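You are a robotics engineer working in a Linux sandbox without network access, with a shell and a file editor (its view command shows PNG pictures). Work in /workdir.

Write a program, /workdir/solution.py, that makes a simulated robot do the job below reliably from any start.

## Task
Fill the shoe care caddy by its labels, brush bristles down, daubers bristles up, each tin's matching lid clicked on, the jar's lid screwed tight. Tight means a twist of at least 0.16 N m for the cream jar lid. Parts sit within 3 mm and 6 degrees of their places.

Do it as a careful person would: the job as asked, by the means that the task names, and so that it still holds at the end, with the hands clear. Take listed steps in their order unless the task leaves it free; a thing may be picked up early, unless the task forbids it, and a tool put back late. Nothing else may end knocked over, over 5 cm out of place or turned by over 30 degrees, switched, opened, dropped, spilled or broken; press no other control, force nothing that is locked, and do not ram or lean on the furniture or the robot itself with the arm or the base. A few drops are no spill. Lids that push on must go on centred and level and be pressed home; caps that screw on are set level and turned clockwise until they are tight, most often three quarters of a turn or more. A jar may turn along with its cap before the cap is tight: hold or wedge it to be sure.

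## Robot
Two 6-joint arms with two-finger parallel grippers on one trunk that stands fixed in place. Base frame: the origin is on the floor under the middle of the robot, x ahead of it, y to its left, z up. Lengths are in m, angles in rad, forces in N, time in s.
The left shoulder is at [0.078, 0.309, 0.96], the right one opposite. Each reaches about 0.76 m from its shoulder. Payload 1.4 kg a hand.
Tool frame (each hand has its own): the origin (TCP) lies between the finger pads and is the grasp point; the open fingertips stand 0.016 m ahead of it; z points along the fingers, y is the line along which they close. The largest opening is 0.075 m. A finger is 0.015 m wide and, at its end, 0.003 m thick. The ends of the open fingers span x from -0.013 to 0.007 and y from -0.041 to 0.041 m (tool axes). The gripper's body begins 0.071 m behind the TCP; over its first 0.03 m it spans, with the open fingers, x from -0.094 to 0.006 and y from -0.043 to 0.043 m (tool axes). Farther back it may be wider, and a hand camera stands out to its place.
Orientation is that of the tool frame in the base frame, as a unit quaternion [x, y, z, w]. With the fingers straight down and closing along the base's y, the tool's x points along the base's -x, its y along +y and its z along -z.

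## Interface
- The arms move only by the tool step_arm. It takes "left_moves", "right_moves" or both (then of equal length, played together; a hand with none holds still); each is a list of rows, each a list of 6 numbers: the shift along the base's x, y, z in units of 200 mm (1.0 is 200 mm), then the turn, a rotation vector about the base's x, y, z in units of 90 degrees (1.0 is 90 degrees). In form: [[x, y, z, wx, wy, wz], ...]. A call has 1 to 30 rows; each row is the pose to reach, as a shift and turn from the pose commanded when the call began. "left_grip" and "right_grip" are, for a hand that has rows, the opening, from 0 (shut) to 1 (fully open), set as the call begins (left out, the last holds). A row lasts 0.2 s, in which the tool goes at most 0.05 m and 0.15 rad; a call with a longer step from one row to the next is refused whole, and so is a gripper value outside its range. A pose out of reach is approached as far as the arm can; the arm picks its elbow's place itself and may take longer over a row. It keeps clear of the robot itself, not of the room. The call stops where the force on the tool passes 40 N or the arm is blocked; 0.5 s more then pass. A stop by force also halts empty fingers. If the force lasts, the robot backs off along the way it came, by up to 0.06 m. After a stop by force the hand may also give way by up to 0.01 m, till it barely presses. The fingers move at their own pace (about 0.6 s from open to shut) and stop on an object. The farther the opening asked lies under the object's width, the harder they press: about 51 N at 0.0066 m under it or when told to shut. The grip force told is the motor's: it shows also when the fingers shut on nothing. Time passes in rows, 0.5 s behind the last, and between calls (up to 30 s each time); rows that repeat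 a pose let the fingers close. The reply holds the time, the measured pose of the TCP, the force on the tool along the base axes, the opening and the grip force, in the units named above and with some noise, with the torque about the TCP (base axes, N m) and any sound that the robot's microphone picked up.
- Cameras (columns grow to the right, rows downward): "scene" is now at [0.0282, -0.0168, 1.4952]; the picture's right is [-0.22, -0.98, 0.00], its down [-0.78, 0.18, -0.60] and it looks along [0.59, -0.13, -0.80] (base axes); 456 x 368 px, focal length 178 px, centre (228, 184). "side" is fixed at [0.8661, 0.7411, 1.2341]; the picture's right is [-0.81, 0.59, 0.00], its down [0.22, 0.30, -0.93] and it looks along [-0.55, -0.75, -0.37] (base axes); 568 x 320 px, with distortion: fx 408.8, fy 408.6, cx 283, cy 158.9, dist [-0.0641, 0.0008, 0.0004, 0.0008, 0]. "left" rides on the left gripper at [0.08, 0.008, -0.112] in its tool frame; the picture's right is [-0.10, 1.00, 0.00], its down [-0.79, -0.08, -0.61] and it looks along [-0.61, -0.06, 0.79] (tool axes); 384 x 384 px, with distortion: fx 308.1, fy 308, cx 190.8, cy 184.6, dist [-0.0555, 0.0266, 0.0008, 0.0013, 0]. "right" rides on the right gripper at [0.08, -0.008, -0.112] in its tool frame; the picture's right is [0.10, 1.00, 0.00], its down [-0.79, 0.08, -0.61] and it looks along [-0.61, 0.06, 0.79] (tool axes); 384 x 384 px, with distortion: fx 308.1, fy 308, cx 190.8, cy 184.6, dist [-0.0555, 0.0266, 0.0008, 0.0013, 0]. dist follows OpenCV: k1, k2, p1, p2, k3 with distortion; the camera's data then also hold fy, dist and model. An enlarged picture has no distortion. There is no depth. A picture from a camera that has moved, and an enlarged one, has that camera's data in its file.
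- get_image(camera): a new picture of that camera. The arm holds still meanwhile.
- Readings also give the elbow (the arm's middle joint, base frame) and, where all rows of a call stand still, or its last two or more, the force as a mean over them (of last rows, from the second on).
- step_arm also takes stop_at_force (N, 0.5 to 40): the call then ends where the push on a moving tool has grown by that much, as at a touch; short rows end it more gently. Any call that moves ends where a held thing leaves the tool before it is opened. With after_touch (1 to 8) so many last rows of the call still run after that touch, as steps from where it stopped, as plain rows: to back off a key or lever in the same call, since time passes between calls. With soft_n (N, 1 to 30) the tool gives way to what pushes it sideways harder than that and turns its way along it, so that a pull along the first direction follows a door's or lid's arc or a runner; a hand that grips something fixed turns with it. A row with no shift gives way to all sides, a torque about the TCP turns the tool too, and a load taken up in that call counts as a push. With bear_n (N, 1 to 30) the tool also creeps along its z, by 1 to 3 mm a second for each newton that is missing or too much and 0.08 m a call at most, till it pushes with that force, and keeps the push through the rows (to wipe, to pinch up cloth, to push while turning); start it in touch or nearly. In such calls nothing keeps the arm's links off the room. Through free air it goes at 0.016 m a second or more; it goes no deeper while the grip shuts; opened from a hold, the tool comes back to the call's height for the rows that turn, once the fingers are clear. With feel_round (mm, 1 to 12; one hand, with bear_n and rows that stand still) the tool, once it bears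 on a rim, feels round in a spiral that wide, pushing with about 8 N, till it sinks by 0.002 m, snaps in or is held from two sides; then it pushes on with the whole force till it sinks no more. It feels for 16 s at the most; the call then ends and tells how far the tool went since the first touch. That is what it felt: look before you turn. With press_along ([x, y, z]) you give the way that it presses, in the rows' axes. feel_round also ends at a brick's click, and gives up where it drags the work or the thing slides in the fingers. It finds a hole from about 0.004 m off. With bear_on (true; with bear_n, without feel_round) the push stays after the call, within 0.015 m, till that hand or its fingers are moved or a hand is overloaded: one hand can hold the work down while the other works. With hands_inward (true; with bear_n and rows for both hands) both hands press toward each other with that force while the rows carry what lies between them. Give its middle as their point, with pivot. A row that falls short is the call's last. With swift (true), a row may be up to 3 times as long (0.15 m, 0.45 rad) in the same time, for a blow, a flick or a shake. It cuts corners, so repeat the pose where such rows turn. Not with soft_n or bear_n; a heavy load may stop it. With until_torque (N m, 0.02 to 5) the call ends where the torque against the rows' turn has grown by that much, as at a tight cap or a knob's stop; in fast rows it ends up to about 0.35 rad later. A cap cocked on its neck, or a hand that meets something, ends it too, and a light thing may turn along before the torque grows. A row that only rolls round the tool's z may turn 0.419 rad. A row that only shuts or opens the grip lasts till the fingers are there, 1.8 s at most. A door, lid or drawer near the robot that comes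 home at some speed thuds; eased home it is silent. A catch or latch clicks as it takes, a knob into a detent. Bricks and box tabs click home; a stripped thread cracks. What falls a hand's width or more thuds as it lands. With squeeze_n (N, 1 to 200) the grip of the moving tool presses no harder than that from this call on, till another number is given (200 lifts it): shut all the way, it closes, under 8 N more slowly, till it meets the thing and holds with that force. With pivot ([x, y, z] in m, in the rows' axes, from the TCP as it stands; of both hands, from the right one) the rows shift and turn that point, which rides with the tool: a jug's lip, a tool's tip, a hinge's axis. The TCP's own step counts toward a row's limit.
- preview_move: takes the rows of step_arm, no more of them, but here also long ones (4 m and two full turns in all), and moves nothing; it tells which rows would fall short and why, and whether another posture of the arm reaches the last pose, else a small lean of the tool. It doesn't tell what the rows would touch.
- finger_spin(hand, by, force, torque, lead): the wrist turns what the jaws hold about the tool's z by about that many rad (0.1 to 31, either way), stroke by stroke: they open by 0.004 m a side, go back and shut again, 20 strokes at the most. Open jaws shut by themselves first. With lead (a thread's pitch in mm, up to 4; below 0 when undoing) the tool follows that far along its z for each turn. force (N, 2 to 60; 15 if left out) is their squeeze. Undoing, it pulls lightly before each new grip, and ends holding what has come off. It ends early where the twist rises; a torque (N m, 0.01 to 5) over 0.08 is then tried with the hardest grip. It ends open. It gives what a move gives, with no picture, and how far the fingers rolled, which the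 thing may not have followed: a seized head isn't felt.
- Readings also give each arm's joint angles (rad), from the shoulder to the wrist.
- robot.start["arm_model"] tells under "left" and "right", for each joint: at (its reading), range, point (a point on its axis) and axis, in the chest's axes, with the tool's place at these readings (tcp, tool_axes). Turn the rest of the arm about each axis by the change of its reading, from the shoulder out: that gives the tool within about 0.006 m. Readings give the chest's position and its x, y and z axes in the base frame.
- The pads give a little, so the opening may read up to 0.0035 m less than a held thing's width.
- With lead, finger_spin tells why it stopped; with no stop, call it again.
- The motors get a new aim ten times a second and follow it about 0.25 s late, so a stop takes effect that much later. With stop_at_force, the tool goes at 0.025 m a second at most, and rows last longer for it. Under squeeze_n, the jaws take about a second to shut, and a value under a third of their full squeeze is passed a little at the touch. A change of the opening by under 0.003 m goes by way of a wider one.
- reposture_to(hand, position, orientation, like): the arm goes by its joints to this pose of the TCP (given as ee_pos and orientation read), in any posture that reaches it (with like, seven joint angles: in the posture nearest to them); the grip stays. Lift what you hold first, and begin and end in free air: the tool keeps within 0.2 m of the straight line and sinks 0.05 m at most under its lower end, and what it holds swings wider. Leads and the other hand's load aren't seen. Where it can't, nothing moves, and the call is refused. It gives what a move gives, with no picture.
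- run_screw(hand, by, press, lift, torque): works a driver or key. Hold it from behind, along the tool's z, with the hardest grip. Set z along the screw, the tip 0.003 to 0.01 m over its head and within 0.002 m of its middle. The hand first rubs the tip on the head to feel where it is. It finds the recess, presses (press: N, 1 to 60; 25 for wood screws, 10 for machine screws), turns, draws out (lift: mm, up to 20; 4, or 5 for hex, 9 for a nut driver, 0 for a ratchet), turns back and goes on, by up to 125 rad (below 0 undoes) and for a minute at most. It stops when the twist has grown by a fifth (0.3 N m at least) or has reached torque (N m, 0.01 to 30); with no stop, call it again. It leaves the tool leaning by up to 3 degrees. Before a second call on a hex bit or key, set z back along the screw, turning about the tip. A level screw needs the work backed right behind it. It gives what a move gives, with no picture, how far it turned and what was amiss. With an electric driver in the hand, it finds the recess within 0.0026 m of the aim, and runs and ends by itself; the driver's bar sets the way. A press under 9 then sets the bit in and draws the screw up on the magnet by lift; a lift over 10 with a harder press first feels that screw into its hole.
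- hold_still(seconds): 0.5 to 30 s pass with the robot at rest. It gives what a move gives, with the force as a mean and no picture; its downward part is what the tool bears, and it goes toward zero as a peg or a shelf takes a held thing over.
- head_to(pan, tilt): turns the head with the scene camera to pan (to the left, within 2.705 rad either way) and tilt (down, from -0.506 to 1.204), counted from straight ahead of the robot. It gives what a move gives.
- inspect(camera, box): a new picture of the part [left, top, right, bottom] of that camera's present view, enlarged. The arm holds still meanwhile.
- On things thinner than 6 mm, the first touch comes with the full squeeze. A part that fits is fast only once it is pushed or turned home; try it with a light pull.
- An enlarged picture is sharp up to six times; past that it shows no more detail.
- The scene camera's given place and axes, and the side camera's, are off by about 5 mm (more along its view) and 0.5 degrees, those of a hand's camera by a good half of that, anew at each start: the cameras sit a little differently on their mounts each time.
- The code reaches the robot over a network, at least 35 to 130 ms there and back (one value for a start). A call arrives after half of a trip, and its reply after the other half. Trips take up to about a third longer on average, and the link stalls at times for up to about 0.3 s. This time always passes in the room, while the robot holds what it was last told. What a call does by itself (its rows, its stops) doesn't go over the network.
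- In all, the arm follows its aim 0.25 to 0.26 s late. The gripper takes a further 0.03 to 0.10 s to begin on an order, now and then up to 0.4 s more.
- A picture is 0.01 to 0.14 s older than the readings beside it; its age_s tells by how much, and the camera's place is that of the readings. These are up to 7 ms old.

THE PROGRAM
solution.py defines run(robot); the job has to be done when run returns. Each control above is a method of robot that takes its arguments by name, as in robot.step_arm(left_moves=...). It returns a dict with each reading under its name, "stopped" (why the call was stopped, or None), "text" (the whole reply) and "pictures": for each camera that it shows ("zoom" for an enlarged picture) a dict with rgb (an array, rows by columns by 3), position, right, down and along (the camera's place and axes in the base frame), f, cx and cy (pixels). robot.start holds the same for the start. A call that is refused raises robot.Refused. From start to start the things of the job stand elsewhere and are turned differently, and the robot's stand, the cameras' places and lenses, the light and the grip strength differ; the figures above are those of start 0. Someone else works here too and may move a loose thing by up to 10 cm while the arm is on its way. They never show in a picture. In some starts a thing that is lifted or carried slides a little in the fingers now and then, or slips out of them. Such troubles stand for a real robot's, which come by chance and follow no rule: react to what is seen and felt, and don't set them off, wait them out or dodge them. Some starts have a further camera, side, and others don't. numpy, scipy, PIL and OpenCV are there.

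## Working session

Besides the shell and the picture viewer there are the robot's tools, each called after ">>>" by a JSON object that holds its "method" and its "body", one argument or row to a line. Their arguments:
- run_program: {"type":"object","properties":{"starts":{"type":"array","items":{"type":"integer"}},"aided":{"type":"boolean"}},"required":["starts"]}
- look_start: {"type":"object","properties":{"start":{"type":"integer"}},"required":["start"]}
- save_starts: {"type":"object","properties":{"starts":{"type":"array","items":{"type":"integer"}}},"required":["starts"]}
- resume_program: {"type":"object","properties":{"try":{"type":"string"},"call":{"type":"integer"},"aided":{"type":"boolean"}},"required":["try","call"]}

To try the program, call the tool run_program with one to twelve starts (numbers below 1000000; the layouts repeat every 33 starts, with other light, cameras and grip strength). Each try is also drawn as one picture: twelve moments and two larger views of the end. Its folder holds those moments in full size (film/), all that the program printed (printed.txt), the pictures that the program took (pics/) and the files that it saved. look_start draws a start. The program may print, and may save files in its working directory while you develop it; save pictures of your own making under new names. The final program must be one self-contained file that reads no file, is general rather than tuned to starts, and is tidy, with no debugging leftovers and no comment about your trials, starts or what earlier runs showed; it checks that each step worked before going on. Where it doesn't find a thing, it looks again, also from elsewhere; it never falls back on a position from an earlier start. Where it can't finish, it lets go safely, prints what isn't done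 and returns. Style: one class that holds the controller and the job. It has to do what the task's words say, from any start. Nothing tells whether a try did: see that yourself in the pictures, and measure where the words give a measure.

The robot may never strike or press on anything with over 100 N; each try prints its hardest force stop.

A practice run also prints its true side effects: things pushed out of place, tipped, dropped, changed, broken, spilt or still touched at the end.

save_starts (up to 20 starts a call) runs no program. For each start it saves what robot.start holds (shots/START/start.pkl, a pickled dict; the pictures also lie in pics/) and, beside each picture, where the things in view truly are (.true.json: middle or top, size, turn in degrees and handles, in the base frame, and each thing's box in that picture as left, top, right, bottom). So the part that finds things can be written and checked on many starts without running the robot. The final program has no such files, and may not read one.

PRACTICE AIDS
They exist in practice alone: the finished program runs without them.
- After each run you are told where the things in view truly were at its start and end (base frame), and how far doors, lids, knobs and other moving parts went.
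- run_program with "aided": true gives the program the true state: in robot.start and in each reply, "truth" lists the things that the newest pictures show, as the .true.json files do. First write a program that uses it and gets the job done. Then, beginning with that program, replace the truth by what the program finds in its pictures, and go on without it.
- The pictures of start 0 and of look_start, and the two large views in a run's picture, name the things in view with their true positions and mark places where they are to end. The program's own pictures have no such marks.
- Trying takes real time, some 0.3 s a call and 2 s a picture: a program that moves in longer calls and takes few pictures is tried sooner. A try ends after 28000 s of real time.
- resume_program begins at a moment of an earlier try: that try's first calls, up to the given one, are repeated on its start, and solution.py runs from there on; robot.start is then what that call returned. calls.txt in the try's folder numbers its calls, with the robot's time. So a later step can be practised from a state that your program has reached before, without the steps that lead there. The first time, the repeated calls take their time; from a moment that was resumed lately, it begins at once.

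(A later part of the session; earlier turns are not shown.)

```bash
cd /workdir; cat src/c_vision.py src/d_survey.py
```

```text
    # ------------------------------------------------------------ pictures

    @staticmethod
    def view_of(picture, camera):
        """A picture with the pose of its camera."""
        return Record(image=picture['rgb'].astype(np.float32), camera=camera, f=picture['f'],
                      centre=np.array([picture['cx'], picture['cy']]) - 0.5, gain=np.ones(3), hand=None)

    @staticmethod
    def project(view, points):
        p = (points - view.camera[:3, 3]) @ view.camera[:3, :3]
        return p[..., :2] / np.maximum(p[..., 2:], 1e-3) * view.f + view.centre

    @staticmethod
    def sample(image, pixels):
        flat = pixels.reshape(-1, 2).astype(np.float32)
        grid = np.resize(flat, (len(flat) // 512 + 1, 512, 2))
        values = cv2.remap(image, grid, None, cv2.INTER_LINEAR, borderMode=cv2.BORDER_REPLICATE)
        return values.reshape(-1, *image.shape[2:])[:len(flat)].reshape(pixels.shape[:-1] + image.shape[2:])

    @staticmethod
    def framed(view, pixels, margin=3):
        return ((pixels > margin) & (pixels < np.array(view.image.shape[1::-1]) - 1 - margin)).all(-1)

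    @staticmethod
    def likeness(colours, paints, side):
        """How well balanced colours fit the paints with these indices, on faces that are so far upright (0 to 1)."""
        def hue(c):
            c = c + 0.08 * c.sum(-1, keepdims=True) + 6
            return np.log(c[..., ::2] / c[..., 1:2])

        side = np.asarray(side, float)
        seen, wanted = hue(colours) - side[..., None] * SIDE_HUE, hue(TYPICAL[paints])
        share = np.clip((seen * wanted).sum(-1) / ((wanted ** 2).sum(-1) + 1e-6), 0.8 - 0.15 * side, 1.2)
        miss = norm(seen - share[..., None] * wanted) / (0.06 + 0.06 * side + 0.12 * norm(wanted))
        shade = (colours.sum(-1) + 1) / TYPICAL[paints].sum(-1) / (1 - side * (1 - SIDE_SHADE))
        off = np.log(np.clip(shade, DARKEST[paints] + 1e-6, BRIGHTEST[paints]) / shade) / 0.2
        return np.where(np.asarray(paints) > 0, np.exp(-0.5 * (miss ** 2 + off ** 2)), 1.0)

    def any_likeness(self, colours, paints):
        return np.maximum(self.likeness(colours, paints, 0), self.likeness(colours, paints, 1))

    def visible(self, view, points, solids=(), fixtures=True):
        """Which points the view shows, past the gripper, the caddy and the given (shape, pose) solids."""
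        pixels = self.project(view, points)
        shown = self.framed(view, pixels)
        if view.hand:
            cover = self.sample(view.hand.mask, pixels)
            outside = abs(apply(inv(view.hand.tool), points)[:, 1]) > view.hand.opening / 2 - 0.5 * MM
            shown &= (cover < 1.5) & ~((cover > 0) & outside)
        steps = np.array([1.5, 3, 5, 8, 12, 17, 23, 30, 39, 50, 63, 78, 96, 118]) * MM
        rays = points[shown, None] + unit(view.camera[:3, 3] - points[shown])[:, None] * steps[:, None]
        depth = box_distance(rays, FIXTURES) if fixtures else np.ones(rays.shape[:2])
        for shape, T in solids:
            depth = np.minimum(depth, shape_distance(shape, T, rays))
        shown[shown] = depth.min(1, initial=1.0) > -0.25 * MM
        return shown

    def edge_candidates(self, view, edges, axes, spread, reach):
        """The steps in colour across each expected edge, and how a motion about the axes shifts that edge."""
        pixels = self.project(view, edges.points)
        along = unit(self.project(view, edges.points + 1e-4 * edges.tangents) - pixels)
        across = along[:, ::-1] * [1, -1]
        across *= np.sign(((self.project(view, edges.points + 1e-4 * edges.outward) - pixels) * across)
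                          .sum(1))[:, None]
        nudges = axes @ pose(*np.split(spread.T * 0.01, 2, 1)) @ inv(axes)
        jacobian = ((self.project(view, apply(nudges, edges.points)) - pixels) * across).sum(-1).T * 100
        width = np.clip(reach * np.median(norm(jacobian)), 3.5, 90)
        pitch = 0.5 if width < 12 else 1.0
        offsets = np.arange(-round(width / pitch) - 8, round(width / pitch) + 9) * pitch
        line = pixels[:, None] + offsets[:, None] * across[:, None]
        profile = sum(self.sample(view.image, line + k * along[:, None]) for k in (-1, 0, 1)) * view.gain / 3
        n = round(1 / pitch)
        step = np.roll(profile, -n, 1) - np.roll(profile, n, 1)
        size = norm(step)
        before, after = np.roll(size, 1, 1), np.roll(size, -1, 1)
        peak = (size >= before) & (size > after) & (size > 7) & (abs(offsets) <= width) & self.framed(view, line)
        contrast = size / (norm(profile) + 60)
        strength = np.where(peak, contrast / (contrast + 0.12), 0)
        row = np.arange(len(pixels))[:, None]
        best = np.argsort(-strength, 1)[:, :10]
        place = offsets + 0.5 * pitch * (after - before) / np.maximum(2 * size - before - after, 1e-6)

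        inner, outer = edges.paints[:, :1], edges.paints[:, 1:]
        agrees = (unit(step[row, best]) * unit(TYPICAL[outer] - TYPICAL[inner])).sum(-1)
        fits_in = self.any_likeness(profile[row, np.maximum(best - 3 * n, 0)], inner)
        beyond = profile[row, np.minimum(best + 3 * n, len(offsets) - 1)]
        fits_out = np.where(outer > 0, self.any_likeness(beyond, outer), 1 - self.any_likeness(beyond, inner))
        polarity = np.where(outer > 0, np.clip(agrees * 2, 0, 1), 1.0)
        polarity = np.where(inner == PAINTS.index('pocket'), np.maximum(polarity, 0.5), polarity)
        strength = strength[row, best] * (0.25 + 0.75 * fits_in) * (0.5 + 0.5 * fits_out) * polarity
        return Record(jacobian=jacobian, places=place[row, best], strength=strength, width=np.full(len(pixels), width))

    def align(self, views, edges_in, axes, spread):
        """Finds the small motion about the axes that lays expected edges on those in the pictures.

        edges_in(view, motion) gives the visible edges after a motion; spread is a root of the motion's
        covariance. The result holds the motion, its six numbers, their covariance and the share of edges met.
        """
        x = np.zeros(6)
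        fit = Record(motion=np.eye(4), step=x, covariance=spread @ spread.T, support=0.0, count=0)
        for reach, tries in ((2.5, 48), (0.8, 16), (0.0, 1), (0.0, 1)):
            seen = [(view, edges_in(view, fit.motion)) for view in views]
            seen = [self.edge_candidates(view, edges, axes, spread, reach)
                    for view, edges in seen if len(edges.points)]
            if not seen:
                break
            found = joined(seen)
            J, n = found.jacobian, len(found.width)
            worth = min(1.0, 40 / n)
            steps = self.random.normal(size=(tries, 6)) * reach / 2.2 * (np.arange(tries) > 0)[:, None]
            widest = max(found.width.max() / 6, 1.0)
            for scale in np.geomspace(widest, max(widest / 3, 0.6), 7):
                miss = found.places - (steps @ J.T)[..., None]
                pull = found.strength * np.exp(-0.5 * (miss / scale) ** 2)
                total = pull.sum(-1)
                weight = pull / (total[..., None] + 0.15) * worth / (0.6 * scale) ** 2
                information = (J.T * weight.sum(-1)[:, None]) @ J
                push = (weight * miss).sum(-1) @ J - (x + steps)
                steps += np.linalg.solve(information + np.eye(6), push[..., None])[..., 0]
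            best = np.argmax(worth * np.log1p(total / 0.15).sum(1) - 0.5 * ((x + steps) ** 2).sum(1))
            x = x + steps[best]
            fit = Record(motion=axes @ pose(*np.split(spread @ x, 2)) @ inv(axes), step=spread @ x,
                         covariance=spread @ np.linalg.solve(information[best] + np.eye(6), spread.T),
                         support=float(np.mean(total[best] / (total[best] + 0.15))), count=n)
        return fit

    def fit_shape(self, views, shape, T, sigma, axes=None, others=(), fixtures=True):
        """Refines the pose of a solid; sigma (mm, degrees) is about the axes, or else about its middle."""
        def edges_in(view, motion):
            edges = outline(shape, motion @ T, view.camera[:3, 3])
            return picked(edges, self.visible(view, edges.points, [(shape, motion @ T), *others], fixtures))

        if axes is None:
            axes = pose(middle(shape, T))
        spread = np.diag(np.array(sigma) * np.repeat([MM, DEG], 3))
        if shape.round:
            own = axes[:3, :3].T @ T[:3, 2]
            spread[3:] -= np.outer(own, own) @ spread[3:]
        fit = self.align(views, edges_in, axes, spread)
        fit.pose = fit.motion @ T
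        return fit

    def colour_fit(self, view, shape, T, others=()):
        """How well the solid's paints show where expected, less how far they spill past its outline."""
        eye = view.camera[:3, 3]
        solids = [(shape, T), *others]
        points = apply(T, shape.skin.points)
        normals = shape.skin.normals @ T[:3, :3].T
        facing = (normals * unit(eye - points)).sum(1)
        shown = (facing > 0.15) & self.visible(view, points, solids)
        edges = outline(shape, T, eye)
        edges = picked(edges, (edges.paints[:, 1] == 0) & self.visible(view, edges.points, solids))
        if shown.sum() < 12 or len(edges.points) < 6:
            return 0.0
        paints = shape.skin.paints[shown]
        fits = self.likeness(self.sample(view.image, self.project(view, points[shown])) * view.gain, paints,
                             np.clip(1.2 - 1.4 * normals[shown, 2], 0, 1))
        weight = facing[shown] / np.sqrt(np.bincount(paints, facing[shown])[paints])
        beyond = self.sample(view.image, self.project(view, edges.points + 4 * MM * unit(edges.outward)))
        spill = self.likeness(beyond * view.gain, edges.paints[:, 0], 0)
        return float(np.average(fits, weights=weight) - 0.4 * spill.mean())

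    def print_fit(self, view, T, others=()):
        """How well the block's print shows on its top, and on no other face."""
        score = 0.0
        for index, face in enumerate(T @ BLOCK_FACES):
            line, blank = (apply(face, np.array([(x, y, 0) for x in range(-12, 13) for y in ys]) * MM)
                           for ys in ((-2, -1, 0, 1, 2), (-7.5, 7.5)))
            if (face[:3, 2] @ unit(view.camera[:3, 3] - face[:3, 3]) > 0.2
                    and self.visible(view, np.vstack([line, blank]), others).mean() > 0.9):
                dark, light = (self.sample(view.image, self.project(view, p)).mean() for p in (line, blank))
                ink = np.clip((0.96 - dark / light) / 0.1, 0, 1)
                score += ink - 0.6 if index == 0 else -ink
        return score

    def balance(self, view, gain):
        """Scales the view's colours so that the board has its own; keeps the given gain if it is out of sight."""
        grid = np.mgrid[BOARD[0] + 0.01:BOARD[1]:0.012, BOARD[2] + 0.01:BOARD[3]:0.012, :1].reshape(3, -1).T
        grid = grid[(ground_height(grid) < MM) & self.visible(view, grid)]
        red, green, blue = colours = self.sample(view.image, self.project(view, grid)).T
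        board = (green > red) & (green < 1.35 * red) & (green > 1.08 * blue) & (green < 1.7 * blue) & (green > 60)
        view.gain = TYPICAL[PAINTS.index('board')] / np.median(colours[:, board], 1) if board.sum() > 12 else gain

    def label_contrast(self, view, motions):
        """How much brighter than their surroundings the labels look after each motion of the caddy."""
        light = np.log(cv2.GaussianBlur(view.image[..., 2], (0, 0), 1.5) + 15)
        labels = picked(LABELS, slice(None, None, 3))
        inside, outside = (self.project(view, apply(motions, labels.points + step * MM * labels.outward))
                           for step in (-3.5, 4.5))
        contrast = np.clip(self.sample(light, inside) - self.sample(light, outside), -0.5, 0.7)
        shown = self.framed(view, inside) & self.framed(view, outside)
        return (contrast * shown).sum(-1)

    def fit_landmarks(self, view, axes, spread, guess=np.eye(4)):
        """The motion from where the view expects the caddy and the board to where it shows them."""
        def edges_in(seen_from, motion):
            edges = carried(motion @ guess, marks)
            return picked(edges, self.framed(seen_from, self.project(seen_from, edges.points)))

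        from_guess = Record(**{**vars(view), 'camera': inv(guess) @ view.camera})
        marks = picked(LANDMARKS, self.visible(from_guess, LANDMARKS.points, self.solids()))
        fit = self.align([view], edges_in, axes, spread)
        fit.motion = fit.motion @ guess
        return fit

    # ------------------------------------------------------------ finding things

    def zoom(self, camera, lens, pixels, most=6.0):
        """An enlarged picture of the camera that just takes in these pixels of its plain view."""
        size = np.array(lens['rgb'].shape[1::-1], float)
        low, high = pixels.min(0), pixels.max(0)
        half = size / 2 * np.clip(((high - low) / size).max(), 1 / most, 1)
        centre = np.clip((low + high) / 2, half, size - half)
        box = np.r_[centre - half, centre + half].round().astype(int).tolist()
        return self.call('inspect', camera=camera, box=box)['pictures']['zoom']

    def scene_view(self, points, tiles=1):
        """One view of these points through the head camera, joined from enlarged pictures side by side."""
        pixels = self.project(self.view_of(self.scene.lens, self.scene.camera), points)
        (left, top), (right, bottom) = pixels.min(0), pixels.max(0)
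        cuts = np.linspace(left, right, tiles + 1)
        parts = [self.view_of(self.zoom('scene', self.scene.lens, np.array([(a - 2, top), (b + 2, bottom)])),
                              self.scene.camera) for a, b in zip(cuts, cuts[1:])]
        view = parts[0]
        if tiles > 1:
            size = np.array(view.image.shape[1::-1])
            low = np.min([-p.centre * view.f / p.f for p in parts], 0)
            high = np.max([(size - 1 - p.centre) * view.f / p.f for p in parts], 0)
            grid = np.stack(np.meshgrid(np.arange(low[0], high[0]), np.arange(low[1], high[1])), -1)
            spots = [grid * p.f / view.f + p.centre for p in parts]
            inside = [np.minimum(s, size - 1 - s).min(-1) for s in spots]
            image = np.choose(np.argmax(inside, 0)[..., None], [self.sample(p.image, s) for p, s in zip(parts, spots)])
            view = Record(**{**vars(view), 'image': image, 'centre': -low})
        self.balance(view, self.scene.gain)
        self.scene.gain = view.gain
        return view

    def find_caddy(self):
        """Finds the caddy by its labels and makes its frame that of the job."""
        for pan in (0.0, -0.5, 0.5):
            self.call('head_to', pan=pan, tilt=1.0)
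            lens = self.call('get_image', camera='scene')['pictures']['scene']
            camera = frame(lens['position'], lens['right'], lens['down'], lens['along'])
            self.scene = Record(lens=lens, camera=camera, gain=np.ones(3))
            view = self.scene_view(apply(spin(Z, pan), np.array(rectangle(0.2, 0.7, -0.42, 0.3, BOARD_HEIGHT))))
            places = apply(spin(Z, pan), np.mgrid[0.28:0.66:0.005, -0.32:0.22:0.005, :1].reshape(3, -1).T)
            guesses = []
            for yaw in np.arange(-24, 25, 4) * DEG:
                tries = pose(places + BOARD_HEIGHT * Z, (pan + yaw) * Z)
                contrast = self.label_contrast(view, tries)
                guesses.append((contrast.max(), tries[contrast.argmax()]))
            caddy = max(guesses, key=lambda guess: guess[0])[1]
            view.camera = inv(caddy) @ camera
            self.balance(view, view.gain)
            fit = self.fit_landmarks(view, np.eye(4), np.diag([4 * MM, 4 * MM, 12 * MM, 0.4 * DEG, 0.4 * DEG, 2 * DEG]))
            if fit.support > 0.35:
                caddy = caddy @ fit.motion
                self.scene.camera = inv(caddy) @ camera
                self.base = inv(pose(caddy[:3, 3], np.arctan2(caddy[1, 0], caddy[0, 0]) * Z))
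                return True
        return False

    def overview(self):
        """A sharp view of the whole work area through the head camera."""
        corners = np.array(rectangle(*WORK_AREA[:5]) + rectangle(*WORK_AREA[:4], WORK_AREA[5]))
        view = self.scene_view(corners, tiles=3)
        fit = self.fit_landmarks(view, np.eye(4), np.diag([1.5 * MM, 1.5 * MM, 5 * MM] + [0.3 * DEG] * 3))
        if fit.support > 0.3:
            view.camera = self.scene.camera = inv(fit.motion) @ view.camera
        return view

    def paint_maps(self, view):
        colours = cv2.GaussianBlur(view.image, (0, 0), 0.8) * view.gain
        wanted = np.unique(np.concatenate([p.shape.paints for p in self.parts]))
        return {paint: self.likeness(colours, paint, 0.3).astype(np.float32) for paint in wanted}

    def guesses(self, view, maps, shape, turns, places, count):
        """The likeliest few poses, by colour alone, of a solid that rests at one of the places."""
        found = []
        for turn in turns:
            origins = places + Z * (ground_height(places) - apply(turn, shape.hull)[:, 2].min())[:, None]
            scores = np.zeros(len(origins))
            for group in np.array_split(np.argsort(origins[:, 1]), 4):
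                eye = view.camera[:3, 3] - origins[group].mean(0)
                skin = picked(shape.skin, slice(None, None, 3))
                points = apply(turn, skin.points)
                shown = ((skin.normals @ turn[:3, :3].T * unit(eye - points)).sum(1) > 0.25)
                edges = picked(outline(shape, turn, eye), slice(None, None, 3))
                edges = picked(edges, edges.paints[:, 1] == 0)
                for spots, paints, weight in (
                        (points[shown], skin.paints[shown], 1.0),
                        (edges.points + 7 * MM * unit(edges.outward), edges.paints[:, 0], -0.5)):
                    for paint in np.unique(paints):
                        pixels = self.project(view, origins[group, None] + spots[paints == paint])
                        hits = self.sample(maps[paint], pixels) * self.framed(view, pixels)
                        scores[group] += weight * hits.sum(1) / len(paints)
            for _ in range(count):
                best = scores.argmax()
                found.append((scores[best], pose(origins[best]) @ turn))
                scores[norm(origins - origins[best]) < 0.025] = -1
        chosen = []
        for score, T in sorted(found, key=lambda guess: -guess[0]):
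            if score > 0.12 and all(norm(middle(shape, T) - middle(shape, other)) > 0.025 for other in chosen):
                chosen.append(T)
        return chosen[:count]

    def judged(self, view, part, T, sigma, others=()):
        """A refined pose of the part, with a merit from its edges and its colours."""
        fit = self.fit_shape([view], part.shape, T, sigma, others=others)
        fit.part = part
        fit.merit = fit.support + self.colour_fit(view, part.shape, fit.pose, others) if fit.count > 12 else 0.0
        if part.kind == 'block':
            fit.merit += 0.3 * self.print_fit(view, fit.pose, others)
        return fit

    def at_rest(self, view, part, T, spread, others):
        """Fits of the part in each way that it may rest within some millimetres of this pose."""
        sight = middle(part.shape, T) - view.camera[:3, 3]
        options = []
        for rise in np.array([0, -4, 4, -8, 8, -12, 12]) * MM:
            guess = pose(sight * rise / sight[2]) @ T
            options += [(abs(middle(part.shape, rest)[2] - middle(part.shape, guess)[2]), rest)
                        for rest in restings(part.shape, guess)]
        starts, fits = [], []
        for miss, start in sorted(options, key=lambda option: option[0]):
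            if starts and (miss > 4 * MM or any(norm(gap(start, other) * (0, 0, 30, 1, 1, 0)) < 0.2 for other in starts)):
                continue
            starts.append(start)
            near = self.fit_shape([view], part.shape, start, (spread, spread, 1, 1.5, 1.5, 2 * spread), others=others)
            start = min(restings(part.shape, near.pose), key=lambda rest: norm(gap(rest, near.pose)))
            loose = 1.0 if norm(gap(start, levelled(part.shape, start))) > 2 * DEG else 0.25
            fits.append(self.judged(view, part, start, (1, 1, 1.2 * loose, 2.5 * loose, 2.5 * loose, 2), others))
        return fits

    def berths(self, part):
        """The part's seat, and for a dauber the stands too."""
        stands = [pose((x * MM, y * MM, 0)) for x, y in STANDS if part.kind == 'dauber']
        return stands + [self.seat_of(part)] * (part.on is None or part.on.done)

    def in_berth(self, view, part, T, others):
        return self.judged(view, part, T, (0.8, 0.8, 1.0 if part.on else 0.4, 1, 1, 1), others)

    def located(self, view, part, T, spread, others=()):
        """The best fit of a part near this pose: at rest, or in any attitude if that is clearly better."""
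        fits = [self.judged(view, part, T, (spread, spread, spread, 5, 5, 2 * spread), others)]
        fits[0].merit -= 0.1
        fits += [self.in_berth(view, part, turned_like(part.shape, berth, T), others) for berth in self.berths(part)
                 if norm(middle(part.shape, berth) - middle(part.shape, T)) < 0.015]
        fits += self.at_rest(view, part, T, spread, others)
        best = max(fits, key=lambda fit: fit.merit)
        for turn in BLOCK_LOOKALIKES[1:] if part.kind == 'block' else ():
            for fit in self.at_rest(view, part, best.pose @ turn, 1.5, others):
                fit.merit -= 0.03
                fits.append(fit)
        return max(fits, key=lambda fit: fit.merit)

    def sightings(self, view, maps, part, others):
        """Poses at which the view may show the part, each with its merit."""
        shape = part.shape
        places = np.mgrid[WORK_AREA[0]:WORK_AREA[1]:0.006, WORK_AREA[2]:WORK_AREA[3]:0.006, :1].reshape(3, -1).T
        places = places[box_distance(places, KEEP_OUT) > 0.005]
        main = max(set(shape.skin.paints), key=lambda paint: np.sum(
            (shape.skin.paints == paint) * (1 + shape.skin.normals[:, 2]) ** 2))
        reach = int(0.016 * view.f / (view.camera[2, 3] + 0.1)) + 1
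        near = cv2.dilate(cv2.blur(maps[main], (5, 5)), np.ones((reach, reach)))
        pixels = self.project(view, places + (ground_height(places) + shape.height / 2)[:, None] * Z)
        places = places[self.framed(view, pixels) & (self.sample(near, pixels) > 0.3)]
        found = [self.in_berth(view, part, T, others) for T in self.berths(part)]
        if part.done:
            found[-1].merit += 0.4
        for oddness, turns, count in zip((0.0, 0.1, 0.2), resting_turns(shape), (3, 2, 1)):
            for T in self.guesses(view, maps, shape, turns, places, count) if len(places) > 4 else ():
                fit = self.located(view, part, T, 3.5, others)
                fit.merit -= oddness + 0.2 * (ground_height(middle(shape, T)) > MM)
                found.append(fit)
        return found

    def find_parts(self, view, wanted):
        """Gives each wanted part the best pose that the view offers and no likelier part claims."""
        maps = self.paint_maps(view) if wanted else None
        for part in wanted:
            part.pose = None
        for enough in (1.15, 0.8):
            found = [fit for part in wanted if part.pose is None
                     for fit in self.sightings(view, maps, part, self.solids())]
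            for fit in sorted(found, key=lambda fit: -fit.merit):
                part = fit.part
                skin = apply(fit.pose, part.shape.skin.points)
                if part.pose is None and fit.merit > enough and all(
                        np.mean(shape_distance(shape, T, skin) < -MM) < 0.04 for shape, T in self.solids(part.on)):
                    part.pose = fit.pose

    def survey(self):
        """Parks the arms, checks that each part is where it was, and looks for those that are not."""
        self.park()
        view = self.overview()
        shown = [part for part in self.parts if not any(p.on is part and self.seated(p, 2) for p in self.parts)]
        doubtful = [part for part in shown if part.pose is None
                    or self.judged(view, part, part.pose, [0.7] * 6, self.solids(part)).merit < 1.1]
        self.find_parts(view, doubtful)
        for part in doubtful:
            if part.done and (part.pose is None or self.seated(part)):
                part.pose = self.seat_of(part)
            else:
                part.done = False

    def search(self):
        """Looks over the table through the hand cameras for the parts that the head camera does not show."""
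        for x, y in [(x, y) for y in (0.3, -0.3, 0.1, -0.1, 0.47, -0.47) for x in (-0.1, 0.09)]:
            missing = [part for part in self.parts if part.pose is None]
            arm = self.arms[y < 0]
            if missing and self.face(arm, np.array([x, y, 0]), 0.16):
                self.find_parts(self.look(arm), missing)
```

```bash
cd /workdir; cat src/e_arm.py
```

```text
    # ------------------------------------------------------------ the arms

    def new_arm(self, name, side):
        start = self.robot.start
        stand = pose((0.06, 0.3 * side, 0.96))
        lens = start['pictures'][name]
        right, along = np.array([-0.0975 * side, 0.9952, 0]), np.array([-0.609, -0.0597 * side, 0.791])
        q = np.delete(start[f'{name}_joint angles'], 2)
        return Record(name=name, side=side, stand=stand, q=q, aim=stand @ links(side, q)[-1],
                      lead=np.tile(FRICTION_LEAD, (2, 1)), kick=np.tile(KICK_THRESHOLD, (2, 1)), sag=SAG.copy(),
                      slack=np.zeros(6),
                      error=ERROR_MEAN.copy(), covariance=np.diag(ERROR_SPREAD ** 2), seen_at=q,
                      lens=lens, mount=frame((0.08, 0.0078 * side, -0.1116), right, np.cross(along, right), along),
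                      gain=np.ones(3), opening=start[f'{name}_grip_width'], force=np.zeros(3), moment=np.zeros(3),
                      held=None, hold=None, taken=None, drag=np.inf)

    def call(self, control, **arguments):
        """Uses one of the robot's controls and takes in the readings that come back."""
        self.reply = reply = getattr(self.robot, control)(**arguments)
        self.sounds += str(reply.get('heard') or '')
        for arm in self.arms:
            if f'{arm.name}_ee_pos' in reply:
                q = self.read_motors(arm, reply)
                arm.slack = self.slack_at(arm, q)
                arm.q, arm.opening = q, reply[f'{arm.name}_grip_width']
                arm.force, arm.moment = (np.array(reply[f'{arm.name}_{key}']) for key in ('wrist_force', 'moment'))
        return reply

    @staticmethod
    def read_motors(arm, reply):
        """Motor angles, refined beyond their rounding by the finer reading of the tool's pose."""
        q = np.delete(reply[f'{arm.name}_joint angles'], 2)
        read = pose(reply[f'{arm.name}_ee_pos'], Rotation.from_quat(reply[f'{arm.name}_orientation']).as_rotvec())
        rounding = np.repeat([0.1 * MM, 0.11 * DEG], 3)
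        miss = gap(arm.stand @ links(arm.side, q)[-1], read) / rounding
        J = jacobian(arm.side, q, np.eye(4)).T / rounding
        return q + np.linalg.solve(J @ J.T + np.eye(6) / (0.1 * DEG) ** 2, J @ miss)

    @staticmethod
    def slack_at(arm, q):
        """On which side of its play each gear will lie once the motor has gone to q."""
        return np.clip(arm.slack - (q - arm.q) / PLAY, -1, 1)

    def links_at(self, arm, q, error=None):
        """Where the arm's links truly are at motor angles q."""
        e = arm.error if error is None else error
        angles = q + e[..., :6] + e[..., 6:12] * (q - JOINT_MIDDLE) + e[..., 12:18] * self.slack_at(arm, q)
        stand = self.base @ arm.stand @ pose(e[..., 18:21], e[..., 21:24])
        chain = [stand @ link for link in links(arm.side, angles)]
        chain[-1] = moved(chain[-1], e[..., 24:] * self.nearness(arm, q)[..., None])
        return chain

    @staticmethod
    def nearness(arm, q):
        return np.exp(-norm(q - arm.seen_at) / 0.4)

    def tool_at(self, arm, q=None):
        return self.links_at(arm, arm.q if q is None else q)[-1]

    def motors_for(self, arm, tool):
        """Motor angles that truly bring the tool to these poses; NaN where out of reach."""
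        e = arm.error
        stand = inv(self.base @ arm.stand @ pose(e[18:21], e[21:24]))
        rest = np.zeros(6)
        for _ in range(2):
            angles = joints(arm.side, stand @ moved(tool, -rest))
            q = (angles - e[:6] + e[6:12] * JOINT_MIDDLE) / (1 + e[6:12])
            way = q - (arm.q + e[12:18] * arm.slack)
            q = np.where(abs(way) < 0.02 * DEG, arm.q, q + e[12:18] * np.sign(way))
            rest = e[24:] * np.nan_to_num(self.nearness(arm, q))[..., None]
        return q

    def run_rows(self, aims, **options):
        """Leads each arm's motors through its list of aims, in rows that the robot accepts."""
        count = max(len(q) for _, q in aims)
        poses = []
        for arm, q in aims:
            q = np.clip(np.array(q) - arm.sag, JOINT_LOW - 0.035, JOINT_HIGH + 0.035)
            poses.append([arm.aim, *arm.stand @ links(arm.side, q[np.minimum(np.arange(count), len(q) - 1)])[-1]])
        poses = np.array(poses)
        steps = gap(poses[:, :-1], poses[:, 1:])
        cuts = np.maximum(norm(steps[..., :3]) / 0.046, norm(steps[..., 3:]) / 0.14).max(0).astype(int) + 1
        poses = [np.array([moved(T[k], step[k] * (i + 1) / n) for k, n in enumerate(cuts) for i in range(n)])
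                 for T, step in zip(poses, steps)]
        for first in range(0, cuts.sum(), 30):
            rows = {}
            for (arm, _), T in zip(aims, poses):
                chunk = T[first:first + 30]
                rows[f'{arm.name}_moves'] = (gap(arm.aim, chunk) / np.repeat([0.2, np.pi / 2], 3)).tolist()
                arm.aim = chunk[-1]
            reply = self.call('step_arm', **rows, **options)
            if reply['stopped'] or any('out of reach' in key for key in reply):
                for arm, _ in aims:
                    self.reset_aim(arm)
                return False
        return True

    def reset_aim(self, arm):
        """Commands the pose at which the arm stands, after a call that has left its aim elsewhere."""
        for away in (0.0, 0.005, 0.015, 0.03):
            arm.aim = pose((away, 0, away)) @ arm.stand @ links(arm.side, arm.q)[-1]
            try:
                self.call('reposture_to', hand=arm.name, position=arm.aim[:3, 3].tolist(),
                          orientation=Rotation.from_matrix(arm.aim[:3, :3]).as_quat().tolist(),
                          like=np.insert(arm.q, 2, 0).tolist())
                return
            except self.robot.Refused:
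                arm.aim = arm.stand @ links(arm.side, arm.q)[-1]

    def glide(self, arm, path, rest=2, free=True, **options):
        """Follows a path of motor angles, each aim ahead by the joint's friction; learns that in free moves."""
        path, start = np.array(path), arm.q
        steps = np.diff(np.vstack([start, path]), axis=0)
        heading = np.sign(steps) * (abs(steps).sum(0) > 0.03 * DEG)
        aims = path + heading * np.where(heading > 0, arm.lead[1], arm.lead[0]) * burden(path)
        done = self.run_rows([(arm, [*aims, *[aims[-1]] * rest, path[-1]])], **options)
        if done and free and rest:
            for j in np.nonzero(abs(steps[-3:].sum(0)) > 0.4 * DEG)[0]:
                way = int(heading[-1, j] > 0)
                short = heading[-1, j] * (path[-1, j] - arm.q[j]) / burden(arm.q)[j]
                arm.lead[way, j] = np.clip(arm.lead[way, j] + 0.3 * short, 0.3 * FRICTION_LEAD[j], 2 * FRICTION_LEAD[j])
        return done

    def kick(self, arm, step):
        """Moves the motors by small steps, with a kick too brief for them to stick and slip."""
        start, way, each = arm.q, (step > 0).astype(int), np.arange(6)
        size = arm.kick[way, each] * burden(start) + abs(step) / KICK_SHARE / (1 + abs(step) / (3 * DEG))
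        if not self.run_rows([(arm, [start + np.sign(step) * size, start + step])]):
            return False
        gone = arm.q - start
        short = np.clip((abs(step) - np.sign(step) * gone) / KICK_SHARE, -0.7 * DEG, 0.7 * DEG)
        short += 0.1 * DEG * (abs(gone) < 0.04 * DEG) * (step != 0)
        arm.kick[way, each] = np.clip(arm.kick[way, each] + 0.3 * short / burden(start), 0.5 * KICK_THRESHOLD,
                                      1.6 * KICK_THRESHOLD)
        slipped = gone * (step == 0) * (abs(gone) > 0.12 * DEG)
        arm.sag = np.clip(arm.sag + 0.8 * slipped - 0.12 * np.sign(step) * short, -FRICTION_LEAD, 1.5 * FRICTION_LEAD)
        return True

    def straight(self, arm, goal, pace=0.012):
        """Motor angles along a straight line to the tool pose, as far as the arm can follow it."""
        start = self.tool_at(arm)
        step = gap(start, goal)
        count = int(max(norm(step[:3]) / pace, norm(step[3:]) / (5 * pace))) + 1
        path = self.motors_for(arm, moved(start, step * np.arange(1, count + 1)[:, None] / count))
        reached = np.logical_and.accumulate(joint_room(path) > -0.03)
        return path[reached] if reached[0] else arm.q[None]

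    def settle(self, arm, goal, tolerance, hold=pose(NIP), along=Z, tries=10):
        """Brings a frame on the tool to a nearby pose in free air; tells the miss in units of the tolerance.

        The tolerance (mm, degrees) is sideways of the direction along, in height, in tilt and in yaw.
        """
        side, height, tilt, yaw = tolerance
        weights = np.eye(6)
        weights[:2, 2] = -along[:2] / along[2]
        weights /= np.array([side * MM, side * MM, height * MM, tilt * DEG, tilt * DEG, yaw * DEG])[:, None]
        axes = np.kron(np.eye(2), self.base[:3, :3])
        free, learnt = True, (arm.kick.copy(), arm.sag.copy())
        for attempt in range(tries + 1):
            miss = weights @ gap(self.tool_at(arm) @ hold, goal)
            worst = max(norm(miss[:2]), abs(miss[2]), norm(miss[3:5]) / 1.3, abs(miss[5]))
            if worst < 1 or attempt == tries or not free:
                if worst > 2:
                    arm.kick, arm.sag = learnt
                return worst
            J = weights @ axes @ jacobian(arm.side, arm.q, hold)
            levers, chosen = norm(J.T), J * JOINT_CHOICES[:, None]
            steps = np.linalg.solve(chosen.swapaxes(1, 2) @ chosen + np.diag((0.1 * levers) ** 2 + 1e-3),
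                                    (miss @ chosen)[..., None])[..., 0]
            scatter = (KICK_SCATTER * JOINT_CHOICES + 0.1 * abs(steps)) * levers
            step = steps[np.argmin(norm(miss - steps @ J.T) ** 2 + (0.3 + 0.1 * attempt) * norm(scatter) ** 2)]
            if abs(step).max() > 1.3 * DEG:
                free = self.glide(arm, self.straight(arm, goal @ inv(hold)))
            else:
                free = self.kick(arm, step + (step != 0) * arm.error[12:18] * (np.sign(step) + arm.slack))

    def bear(self, arm, poses, force, **options):
        """Leads the held part through poses at which it is in touch, while it presses down with a force."""
        path = self.motors_for(arm, poses @ inv(arm.hold))
        push = np.array([-force * jacobian(arm.side, q, arm.hold)[2] for q in path]) / STIFFNESS
        heading = np.sign(np.diff(np.vstack([arm.q, path]), axis=0)) * (abs(path[-1] - arm.q) > 0.3 * DEG)
        aims = path + push + heading * arm.lead.mean(0) * burden(path)
        return self.run_rows([(arm, [*aims, aims[-1], aims[-1]])], **options)

    def grip(self, arm, opening, rows=3, **options):
        self.call('step_arm', **{f'{arm.name}_moves': [[0] * 6] * rows,
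                                 f'{arm.name}_grip': float(np.clip(opening / FULL_OPENING, 0, 1))}, **options)

    def parked(self, arm):
        """Motor angles with the hand beside the robot, out of the head camera's view of the table."""
        return joints(arm.side, pose((0.11, 0.23 * arm.side, 0.04), 1.1 * arm.side * Z) @ FINGERS_DOWN)

    # ------------------------------------------------------------ the hand cameras

    def gripper_mask(self, arm, view):
        """Marks the pixels that the fingers (1) and the gripper's body (2) cover."""
        seen_from_tool = Record(**{**vars(view), 'camera': arm.mount})
        finger = np.array(FINGER_OUTLINE + [(-66, 0, -70), (7, 0, -70), (7, 25, -70)]) * MM + arm.opening / 2 * Y
        body = np.array([(8, y, z) for y in (-80, 80) for z in (-54, -100)]) * MM
        mask = np.zeros(view.image.shape[:2], np.uint8)
        for value, corners in ((1, finger), (1, finger * (1, -1, 1)), (2, body)):
            pixels = np.clip(self.project(seen_from_tool, corners), -4000, 4000).round().astype(np.int32)
            cv2.fillConvexPoly(mask, cv2.convexHull(pixels), value)
        return cv2.dilate(mask, np.ones((5, 5))).astype(np.float32)

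    def hand_view(self, arm, around=None):
        """A picture through the hand camera, whole or enlarged round some points."""
        plain = self.view_of(arm.lens, self.tool_at(arm) @ arm.mount)
        pixels = np.array([(0, 0), plain.image.shape[1::-1]]) if around is None else self.project(plain, around)
        picture = self.zoom(arm.name, arm.lens, pixels, most=3.0)
        view = self.view_of(picture, self.tool_at(arm) @ arm.mount)
        view.hand = Record(mask=self.gripper_mask(arm, view), tool=self.tool_at(arm), opening=arm.opening)
        self.balance(view, arm.gain)
        arm.gain = view.gain
        return view

    def fit_mount(self, arm, views):
        """Finds the hand camera's true place on the gripper from the outlines of the fingers."""
        sides = []
        for side in (-1, 1):
            corners = (np.array(FINGER_OUTLINE) + arm.opening / MM / 2 * Y) * (1, side, 1)
            sides += [contour(corners[:3], ('black', 'any'), False, 2.5, side * X),
                      contour(corners[2:], ('black', 'any'), False, 2.5, -Y)]
            sides[-1].outward = np.cross(sides[-1].tangents, Y)
            sides[-2].outward = np.tile(side * Y, (len(sides[-2].points), 1))
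        edges = joined(sides)
        views = [Record(**{**vars(view), 'camera': arm.mount}) for view in views]
        fit = self.align(views, lambda _, motion: carried(motion, edges), arm.mount,
                         np.diag([2 * MM, 2 * MM, 4 * MM] + [0.3 * DEG] * 3))
        if fit.support > 0.2:
            arm.mount = inv(fit.motion) @ arm.mount
        return fit

    def calibrate(self, arm, view):
        """Learns the arm's errors from where its camera sees the caddy and the board."""
        fade = np.r_[np.ones(24), [self.nearness(arm, arm.q)] * 6]
        arm.error, arm.seen_at = arm.error * fade, arm.q
        arm.covariance = arm.covariance * np.outer(fade, fade) + np.diag((1 - fade ** 2) * ERROR_SPREAD ** 2)

        def linearised(error):
            tools = self.links_at(arm, arm.q, error + np.vstack([np.zeros(30), 1e-5 * np.eye(30)]))[-1]
            J = gap(tools[0], tools[1:]).T / 1e-5
            noise = np.diag(np.repeat([0.15 * MM, 0.05 * DEG], 3) ** 2)
            return tools[0], J, J @ arm.covariance @ J.T + noise

        tool, J, covariance = linearised(arm.error)
        view.camera, view.hand.tool = tool @ arm.mount, tool
        axes, spread = pose(tool[:3, 3]), np.linalg.cholesky(covariance)
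        if np.trace(covariance[:3, :3]) < (7 * MM) ** 2:
            fit = self.fit_landmarks(view, axes, spread)
        else:
            tries = axes @ pose(*np.split(self.random.normal(size=(30000, 6)) @ spread.T, 2, 1)) @ inv(axes)
            near = np.diag([3 * MM, 3 * MM, 8 * MM] + [1.5 * DEG] * 3)
            fit = max((self.fit_landmarks(view, axes, near, guess)
                       for guess in tries[np.argsort(-self.label_contrast(view, tries))[:6]]),
                      key=lambda fit: fit.support * fit.count)
        if fit.support < 0.3 or fit.count < 15:
            return fit
        seen, error = inv(fit.motion) @ tool, arm.error
        for _ in range(3):
            tool, J, covariance = linearised(error)
            gain = arm.covariance @ J.T @ np.linalg.inv(covariance)
            error = arm.error + gain @ (gap(tool, seen) + J @ (error - arm.error))
        arm.error = error
        arm.covariance = arm.covariance - gain @ (covariance - fit.covariance) @ gain.T
        view.camera, view.hand.tool = seen @ arm.mount, seen
        return fit
```

```bash
cd /workdir; cat src/f_plan.py
```

```text
    # ------------------------------------------------------------ planning

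    def clearance(self, arm, q, opening, without=(), load=None):
        """The least room round the arm at each row of motor angles; load is (shape, pose in the tool)."""
        _, elbow, wrist, _, tool = self.links_at(arm, q)
        spread = np.broadcast_to(opening, len(q))[:, None, None] / 2 * Y
        fingers = FINGER_BALLS[:, :3] + spread
        groups = [(tool, fingers, FINGER_BALLS), (tool, fingers * (1, -1, 1), FINGER_BALLS),
                  (tool, BODY_BALLS[:, :3], BODY_BALLS), (wrist, WRIST_BALLS[:, :3], WRIST_BALLS),
                  (elbow, FOREARM_BALLS[:, :3], FOREARM_BALLS)]
        if load:
            skin = apply(load[1], load[0].hull[::len(load[0].hull) // 60 + 1])
            groups.append((tool, skin, np.zeros((len(skin), 4))))
        centres = np.concatenate([apply(T, points) for T, points, _ in groups], 1)
        radii = np.concatenate([balls[:, 3] for _, _, balls in groups])
        low, high = (centres - radii[:, None]).min(1) - 0.02, (centres + radii[:, None]).max(1) + 0.02
        room = np.minimum((box_distance(apply(inv(self.base), centres), TRUNK) - radii).min(1), 0.02)
        for box in np.vstack([GROUND, KEEP_OUT]):
            near = (room > -GRAZE) & (low < box[1::2]).all(1) & (high > box[::2]).all(1)
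            room[near] = np.minimum(room[near], (box_distance(centres[near], [box]) - radii).min(1))
        for shape, T in self.solids(*without):
            hull = apply(T, shape.hull)
            near = (room > -GRAZE) & (low < hull.max(0)).all(1) & (high > hull.min(0)).all(1)
            room[near] = np.minimum(room[near], (shape_distance(shape, T, centres[near]) - radii).min(1))
        return room

    @staticmethod
    def backed(tool, shape, T):
        """Tool poses drawn back from a grasp, within the fingers' plane, till the tips clear the solid."""
        closing = tool[..., :3, 1]
        way = unit(Z - closing[..., 2:] * closing - tool[..., :3, 2])
        top = (apply(T, shape.hull[::3]) * way[..., None, :]).sum(-1).max(-1)
        nip = (apply(tool, NIP[None])[..., 0, :] * way).sum(-1)
        return pose(way * np.clip(top - nip + 0.016, 0.035, 0.06)[..., None]) @ tool

    def grasp_costs(self, arm, part, grasps, poses, gape, lift, wanted=True):
        """What each grasp costs at each of the part's poses; infinite where it collides or is out of reach."""
        tools = poses[..., None, :, :] @ grasps.tools
        index = np.nonzero((tools[..., 2, 2] < 0.1) & (abs(tools[..., 2, 1]) < 0.45) & wanted)
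        tool = tools[index]
        opening = np.minimum(grasps.widths[index[-1]] + np.broadcast_to(gape, len(poses))[index[0]], FULL_OPENING)
        q = self.motors_for(arm, tool)
        room, spare = np.full(len(q), 0.02), joint_room(q)
        for stage in range(3):
            alive = np.nonzero((room > -GRAZE) & (spare > -0.015))[0]
            there = q[alive] if stage == 0 else self.motors_for(arm, raised(tool[alive], lift) if stage == 1 else
                                                                self.backed(tool[alive], part.shape,
                                                                            poses[index[:-1]][alive]))
            spare[alive] = np.minimum(spare[alive], joint_room(there))
            there, alive = there[spare[alive] > -0.015], alive[spare[alive] > -0.015]
            room[alive] = np.minimum(room[alive], self.clearance(arm, there, opening[alive], (part, part.on)))
        cost = (0.5 * (1 + tool[:, 2, 2]) + 3 * abs(tool[:, 2, 1]) + 0.04 * q[:, 5] ** 2
                + 0.3 * (q[:, 4] - np.pi / 2) ** 2 + 6 * np.maximum(q[:, 0] - 0.9, 0)
                + 0.8 * np.exp(-np.maximum(room, -GRAZE) / 0.0015) + 0.8 * np.exp(-np.maximum(spare, 0) / 0.07)
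                + 200 * np.maximum(-spare, 0))
        costs = np.full(tools.shape[:-2], np.inf)
        costs[index] = np.where((room > -GRAZE) & (spare > -0.015), cost, np.inf)
        return costs

    def home_costs(self, arm, part, grasps):
        """Grasp costs at the part's seats; a cap's hold for a whole stroke, with the wrist over the fingertips."""
        lever = abs(grasps.tools[:, 2, 0] + 0.24) * (part.kind == 'cap')
        costs = self.grasp_costs(arm, part, grasps, self.seats(part), 0.006, part.depth + 0.016, lever < 0.5)
        if part.kind == 'cap':
            costs = np.max([np.roll(costs, k, 0) for k in range(round(STROKE / (15 * DEG)) + 1)], 0)
        return costs + 12 * lever ** 2

    @staticmethod
    def seat_of(part):
        """Where the part belongs: in its slot, or on the part that it closes."""
        return part.seat if part.on is None else part.on.seat @ pose((part.on.shape.height - part.depth) * Z)

    def seats(self, part):
        """The poses in which the part may go to its place; the brush may lean, which lengthens the arm's reach."""
        leans, _ = leanings((4, 7, 10) if part.kind == 'brush' else (), X, 5 * MM)
        return (self.seat_of(part) @ symmetries(part.shape)[:, None] @ leans).reshape(-1, 4, 4)

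    def seated(self, part, leeway=1.0):
        """Whether the part lies at its place."""
        if part.pose is None:
            return False
        miss = gap(self.seat_of(part) @ symmetries(part.shape), part.pose)
        yaw = 0 if part.shape.round else abs(miss[:, 5]).min()
        return max(norm(miss[0, :2]) / 0.0025, abs(miss[0, 2]) / 0.0028, max(slope(part.pose), yaw) / (5 * DEG)) < leeway

    def rest_stations(self, part, lying):
        """Free places where the part can be put down for a new grasp."""
        shape = part.shape
        if part.kind == 'dauber':
            poses = np.array([pose((x * MM, y * MM, 0)) for x, y in STANDS])
        else:
            spots = [(-127, y) for y in range(-240, 241, 60)] + [(-60, 270), (-60, -230), (-100, 320), (-100, -310),
                                                                 (20, -220), (20, 290)]
            turns = np.concatenate([turns[::2] for turns in resting_turns(shape)[:1 + lying]])
            poses = (pose(np.pad(spots, ((0, 0), (0, 1))) * MM)[:, None] @ turns).reshape(-1, 4, 4)
            poses = raised(poses, -apply(poses, shape.hull)[..., 2].min(1))
        hull = apply(poses, shape.hull)
        free = np.ones(len(poses), bool) if part.kind == 'dauber' else box_distance(hull, FIXTURES).min(1) > 3 * MM
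        for other, T in self.solids(part):
            free &= shape_distance(other, T, hull).min(1) > 0.012
        return poses[free]

    @staticmethod
    def drops(part, stations):
        """Poses in which the part may be let go at each station, level or a little tipped; and their costs."""
        tips, angles = leanings(() if part.kind == 'dauber' else (10, 18) if part.on else (12,), Y, 0)
        poses = np.concatenate([stations @ tip for tip in tips], 1)
        return raised(poses, -apply(poses, part.shape.hull)[..., 2].min(-1)), np.repeat(3 * angles, stations.shape[1])

    def plan(self, part):
        """The first move of the cheapest way to bring the part home, directly or by putting it down on the way."""
        same, seats, grasps = symmetries(part.shape), self.seats(part), part.grasps
        homes = np.array([self.home_costs(arm, part, grasps) for arm in self.arms])
        home = homes.min(1) + part.penalty
        if part.on is not None and self.seated(part, 2):
            a, g = np.unravel_index(np.argmin(home + grasps.costs), home.shape)
            seat = seats[homes[a, :, g].argmin()]
            return self.move(part, home[a, g], a, g, seat, np.eye(4), 0.012, seat, True)

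        axis, height = X, 0.7 * part.shape.height
        if part.kind == 'block':
            axis, height = np.eye(3)[abs(part.pose[2, :3]).argmax()], part.shape.height / 2
        leans, angles = leanings(ASKEW.get(part.kind, ()), axis, height)
        starts, angles = (part.pose @ same[:, None] @ leans).reshape(-1, 4, 4), np.tile(angles, len(same))
        gapes = 0.016 + 0.025 * angles
        takes = np.array([self.grasp_costs(arm, part, grasps, starts, gapes, part.lift) for arm in self.arms])
        takes += 4 * angles[:, None]
        take = takes.min(1) + grasps.costs + part.penalty

        def first_move(onward, goal, is_home):
            a, s, g = np.unravel_index(np.argmin(take[:, None] + onward), onward.shape)
            k = takes[a, :, g].argmin()
            return self.move(part, take[a, g] + onward[a, s, g], a, g, part.pose @ same[k // len(leans)],
                             leans[k % len(leans)], gapes[k], goal(a, s, g), is_home)

        best = first_move(homes, lambda a, s, g: seats[s], True)
        if best and best.cost < 2.2 or not (np.isfinite(take).any() and np.isfinite(home).any()):
            return best
        for lying in (False, True):
            stations = self.rest_stations(part, lying and part.kind in ('block', 'jar'))[:, None] @ same
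            if not len(stations):
                continue
            drops, tipping = self.drops(part, stations)
            drop, again = (np.array([self.grasp_costs(arm, part, grasps, poses, 0.014, part.lift, np.isfinite(c) | lying)
                                     for arm, c in zip(self.arms, costs)])
                           for poses, costs in ((drops, take), (stations, home)))
            drop += tipping[:, None]
            onward = home
            for _ in range(3):
                via = drop.min(2) + (again.min(2) + grasps.costs + onward[:, None]).min((0, 2))[:, None] + 1.0
                onward = np.minimum(home, via.min(1))
            relay = first_move(via, lambda a, s, g: drops[s, drop[a, s, :, g].argmin()], False)
            if best or relay:
                return min(filter(None, (best, relay)), key=lambda move: move.cost)

    def move(self, part, cost, a, g, start, lean, gape, goal, home):
        """One carrying of a part: by which arm and grasp, from where and how far askew, to where."""
        if np.isfinite(cost):
            width = part.grasps.widths[g]
            return Record(part=part, cost=cost, arm=self.arms[a], index=a, grasp=part.grasps.tools[g], width=width,
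                          opening=min(width + gape, FULL_OPENING), start=start, lean=lean, goal=goal, home=home)

    def seated(self, part, sideways=2.5 * MM, height=2.8 * MM, tilt=5 * DEG):
        """Whether the part lies at its place."""
        if part.pose is None:
            return False
        seats = self.seat_of(part) @ symmetries(part.shape)
        miss = gap(seats, part.pose)
        return bool(norm(miss[0, :2]) < sideways and abs(miss[0, 2]) < height and slope(part.pose) < tilt
                    and (part.shape.round or abs(miss[:, 5]).min() < tilt))

    def lifted(self, arm, q, height):
        """Motor angles with the tool at least this high, drawn in or out as far as the arm's reach asks."""
        tool = self.tool_at(arm, q)
        rise = height - tool[2, 3]
        if rise < 0.004:
            return q
        outward = unit((tool[:3, 3] - (self.base @ arm.stand)[:3, 3]) * (1, 1, 0))
        shifts = rise * (Z + np.array([0, -0.25, 0.25, -0.5, 0.5, -1, 1])[:, None] * outward)
        options = self.motors_for(arm, pose(shifts) @ tool)
        options = options[joint_room(options) > 0]
        return options[0] if len(options) else np.clip(q - [0, rise / 0.4, 0, 0, 0, 0], JOINT_LOW, JOINT_HIGH)

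    def route(self, arm, goal, opening, without=()):
        """A clear path of motor angles to the goal, as low as may be; None if there is none."""
        load = (arm.held.shape, arm.hold) if arm.held else None
        without = (*without, arm.held)
        ways = [[arm.q, goal]]
        for height in (0.06, 0.085, 0.11, 0.14, 0.17, 0.21):
            ways.append([arm.q, self.lifted(arm, arm.q, height), self.lifted(arm, goal, height), goal])
        for way in ways[3:] * 10:
            via = np.clip((way[1] + way[2]) / 2 + self.random.normal(size=6) * 0.25, JOINT_LOW, JOINT_HIGH)
            ways.append([*way[:2], via, *way[2:]])
        best = (-0.003, None)
        for way in ways:
            legs = [np.linspace(a, b, int(max(abs(b - a) / [0.05, 0.05, 0.06, 0.08, 0.08, 0.11])) + 2)[1:]
                    for a, b in zip(way, way[1:]) if a is not b]
            path = np.vstack([arm.q, *legs])
            fine = np.insert(path, np.arange(1, len(path)), (path[1:] + path[:-1]) / 2, axis=0)
            room = self.clearance(arm, fine, opening, without, load)
            gone = np.r_[0, np.cumsum(norm(np.diff(self.tool_at(arm, fine)[:, :3, 3], axis=0)))]
            needed = np.minimum(0.014, np.minimum(room[0] + 0.2 * gone, room[-1] + 0.2 * (gone[-1] - gone)) - MM)
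            spare = (room - needed).min()
            if spare > best[0]:
                best = (spare, legs)
            if spare >= 0:
                break
        return best[1]

    def travel(self, arm, goal, opening=None, without=()):
        """Moves the arm to motor angles by a clear route, after parking the other one."""
        for other in self.arms:
            if other is not arm and norm(other.q - self.parked(other)) > 0.15:
                self.follow(other, self.parked(other))
        return self.follow(arm, goal, opening, without)

    def follow(self, arm, goal, opening=None, without=()):
        if goal is arm.q or not joint_room(goal) > -0.03:
            return goal is arm.q
        legs = self.route(arm, goal, max(opening or 0, arm.opening), without)
        if legs is None:
            return False
        options = {} if opening is None else {f'{arm.name}_grip': min(opening / FULL_OPENING, 1.0)}
        if len(legs) > 1 and not self.glide(arm, np.vstack([[*leg, leg[-1]] for leg in legs[:-1]]), rest=0, **options):
            return False
        return self.glide(arm, np.linspace(arm.q, goal, len(legs[-1]) + 1)[1:], rest=2, **options)
```

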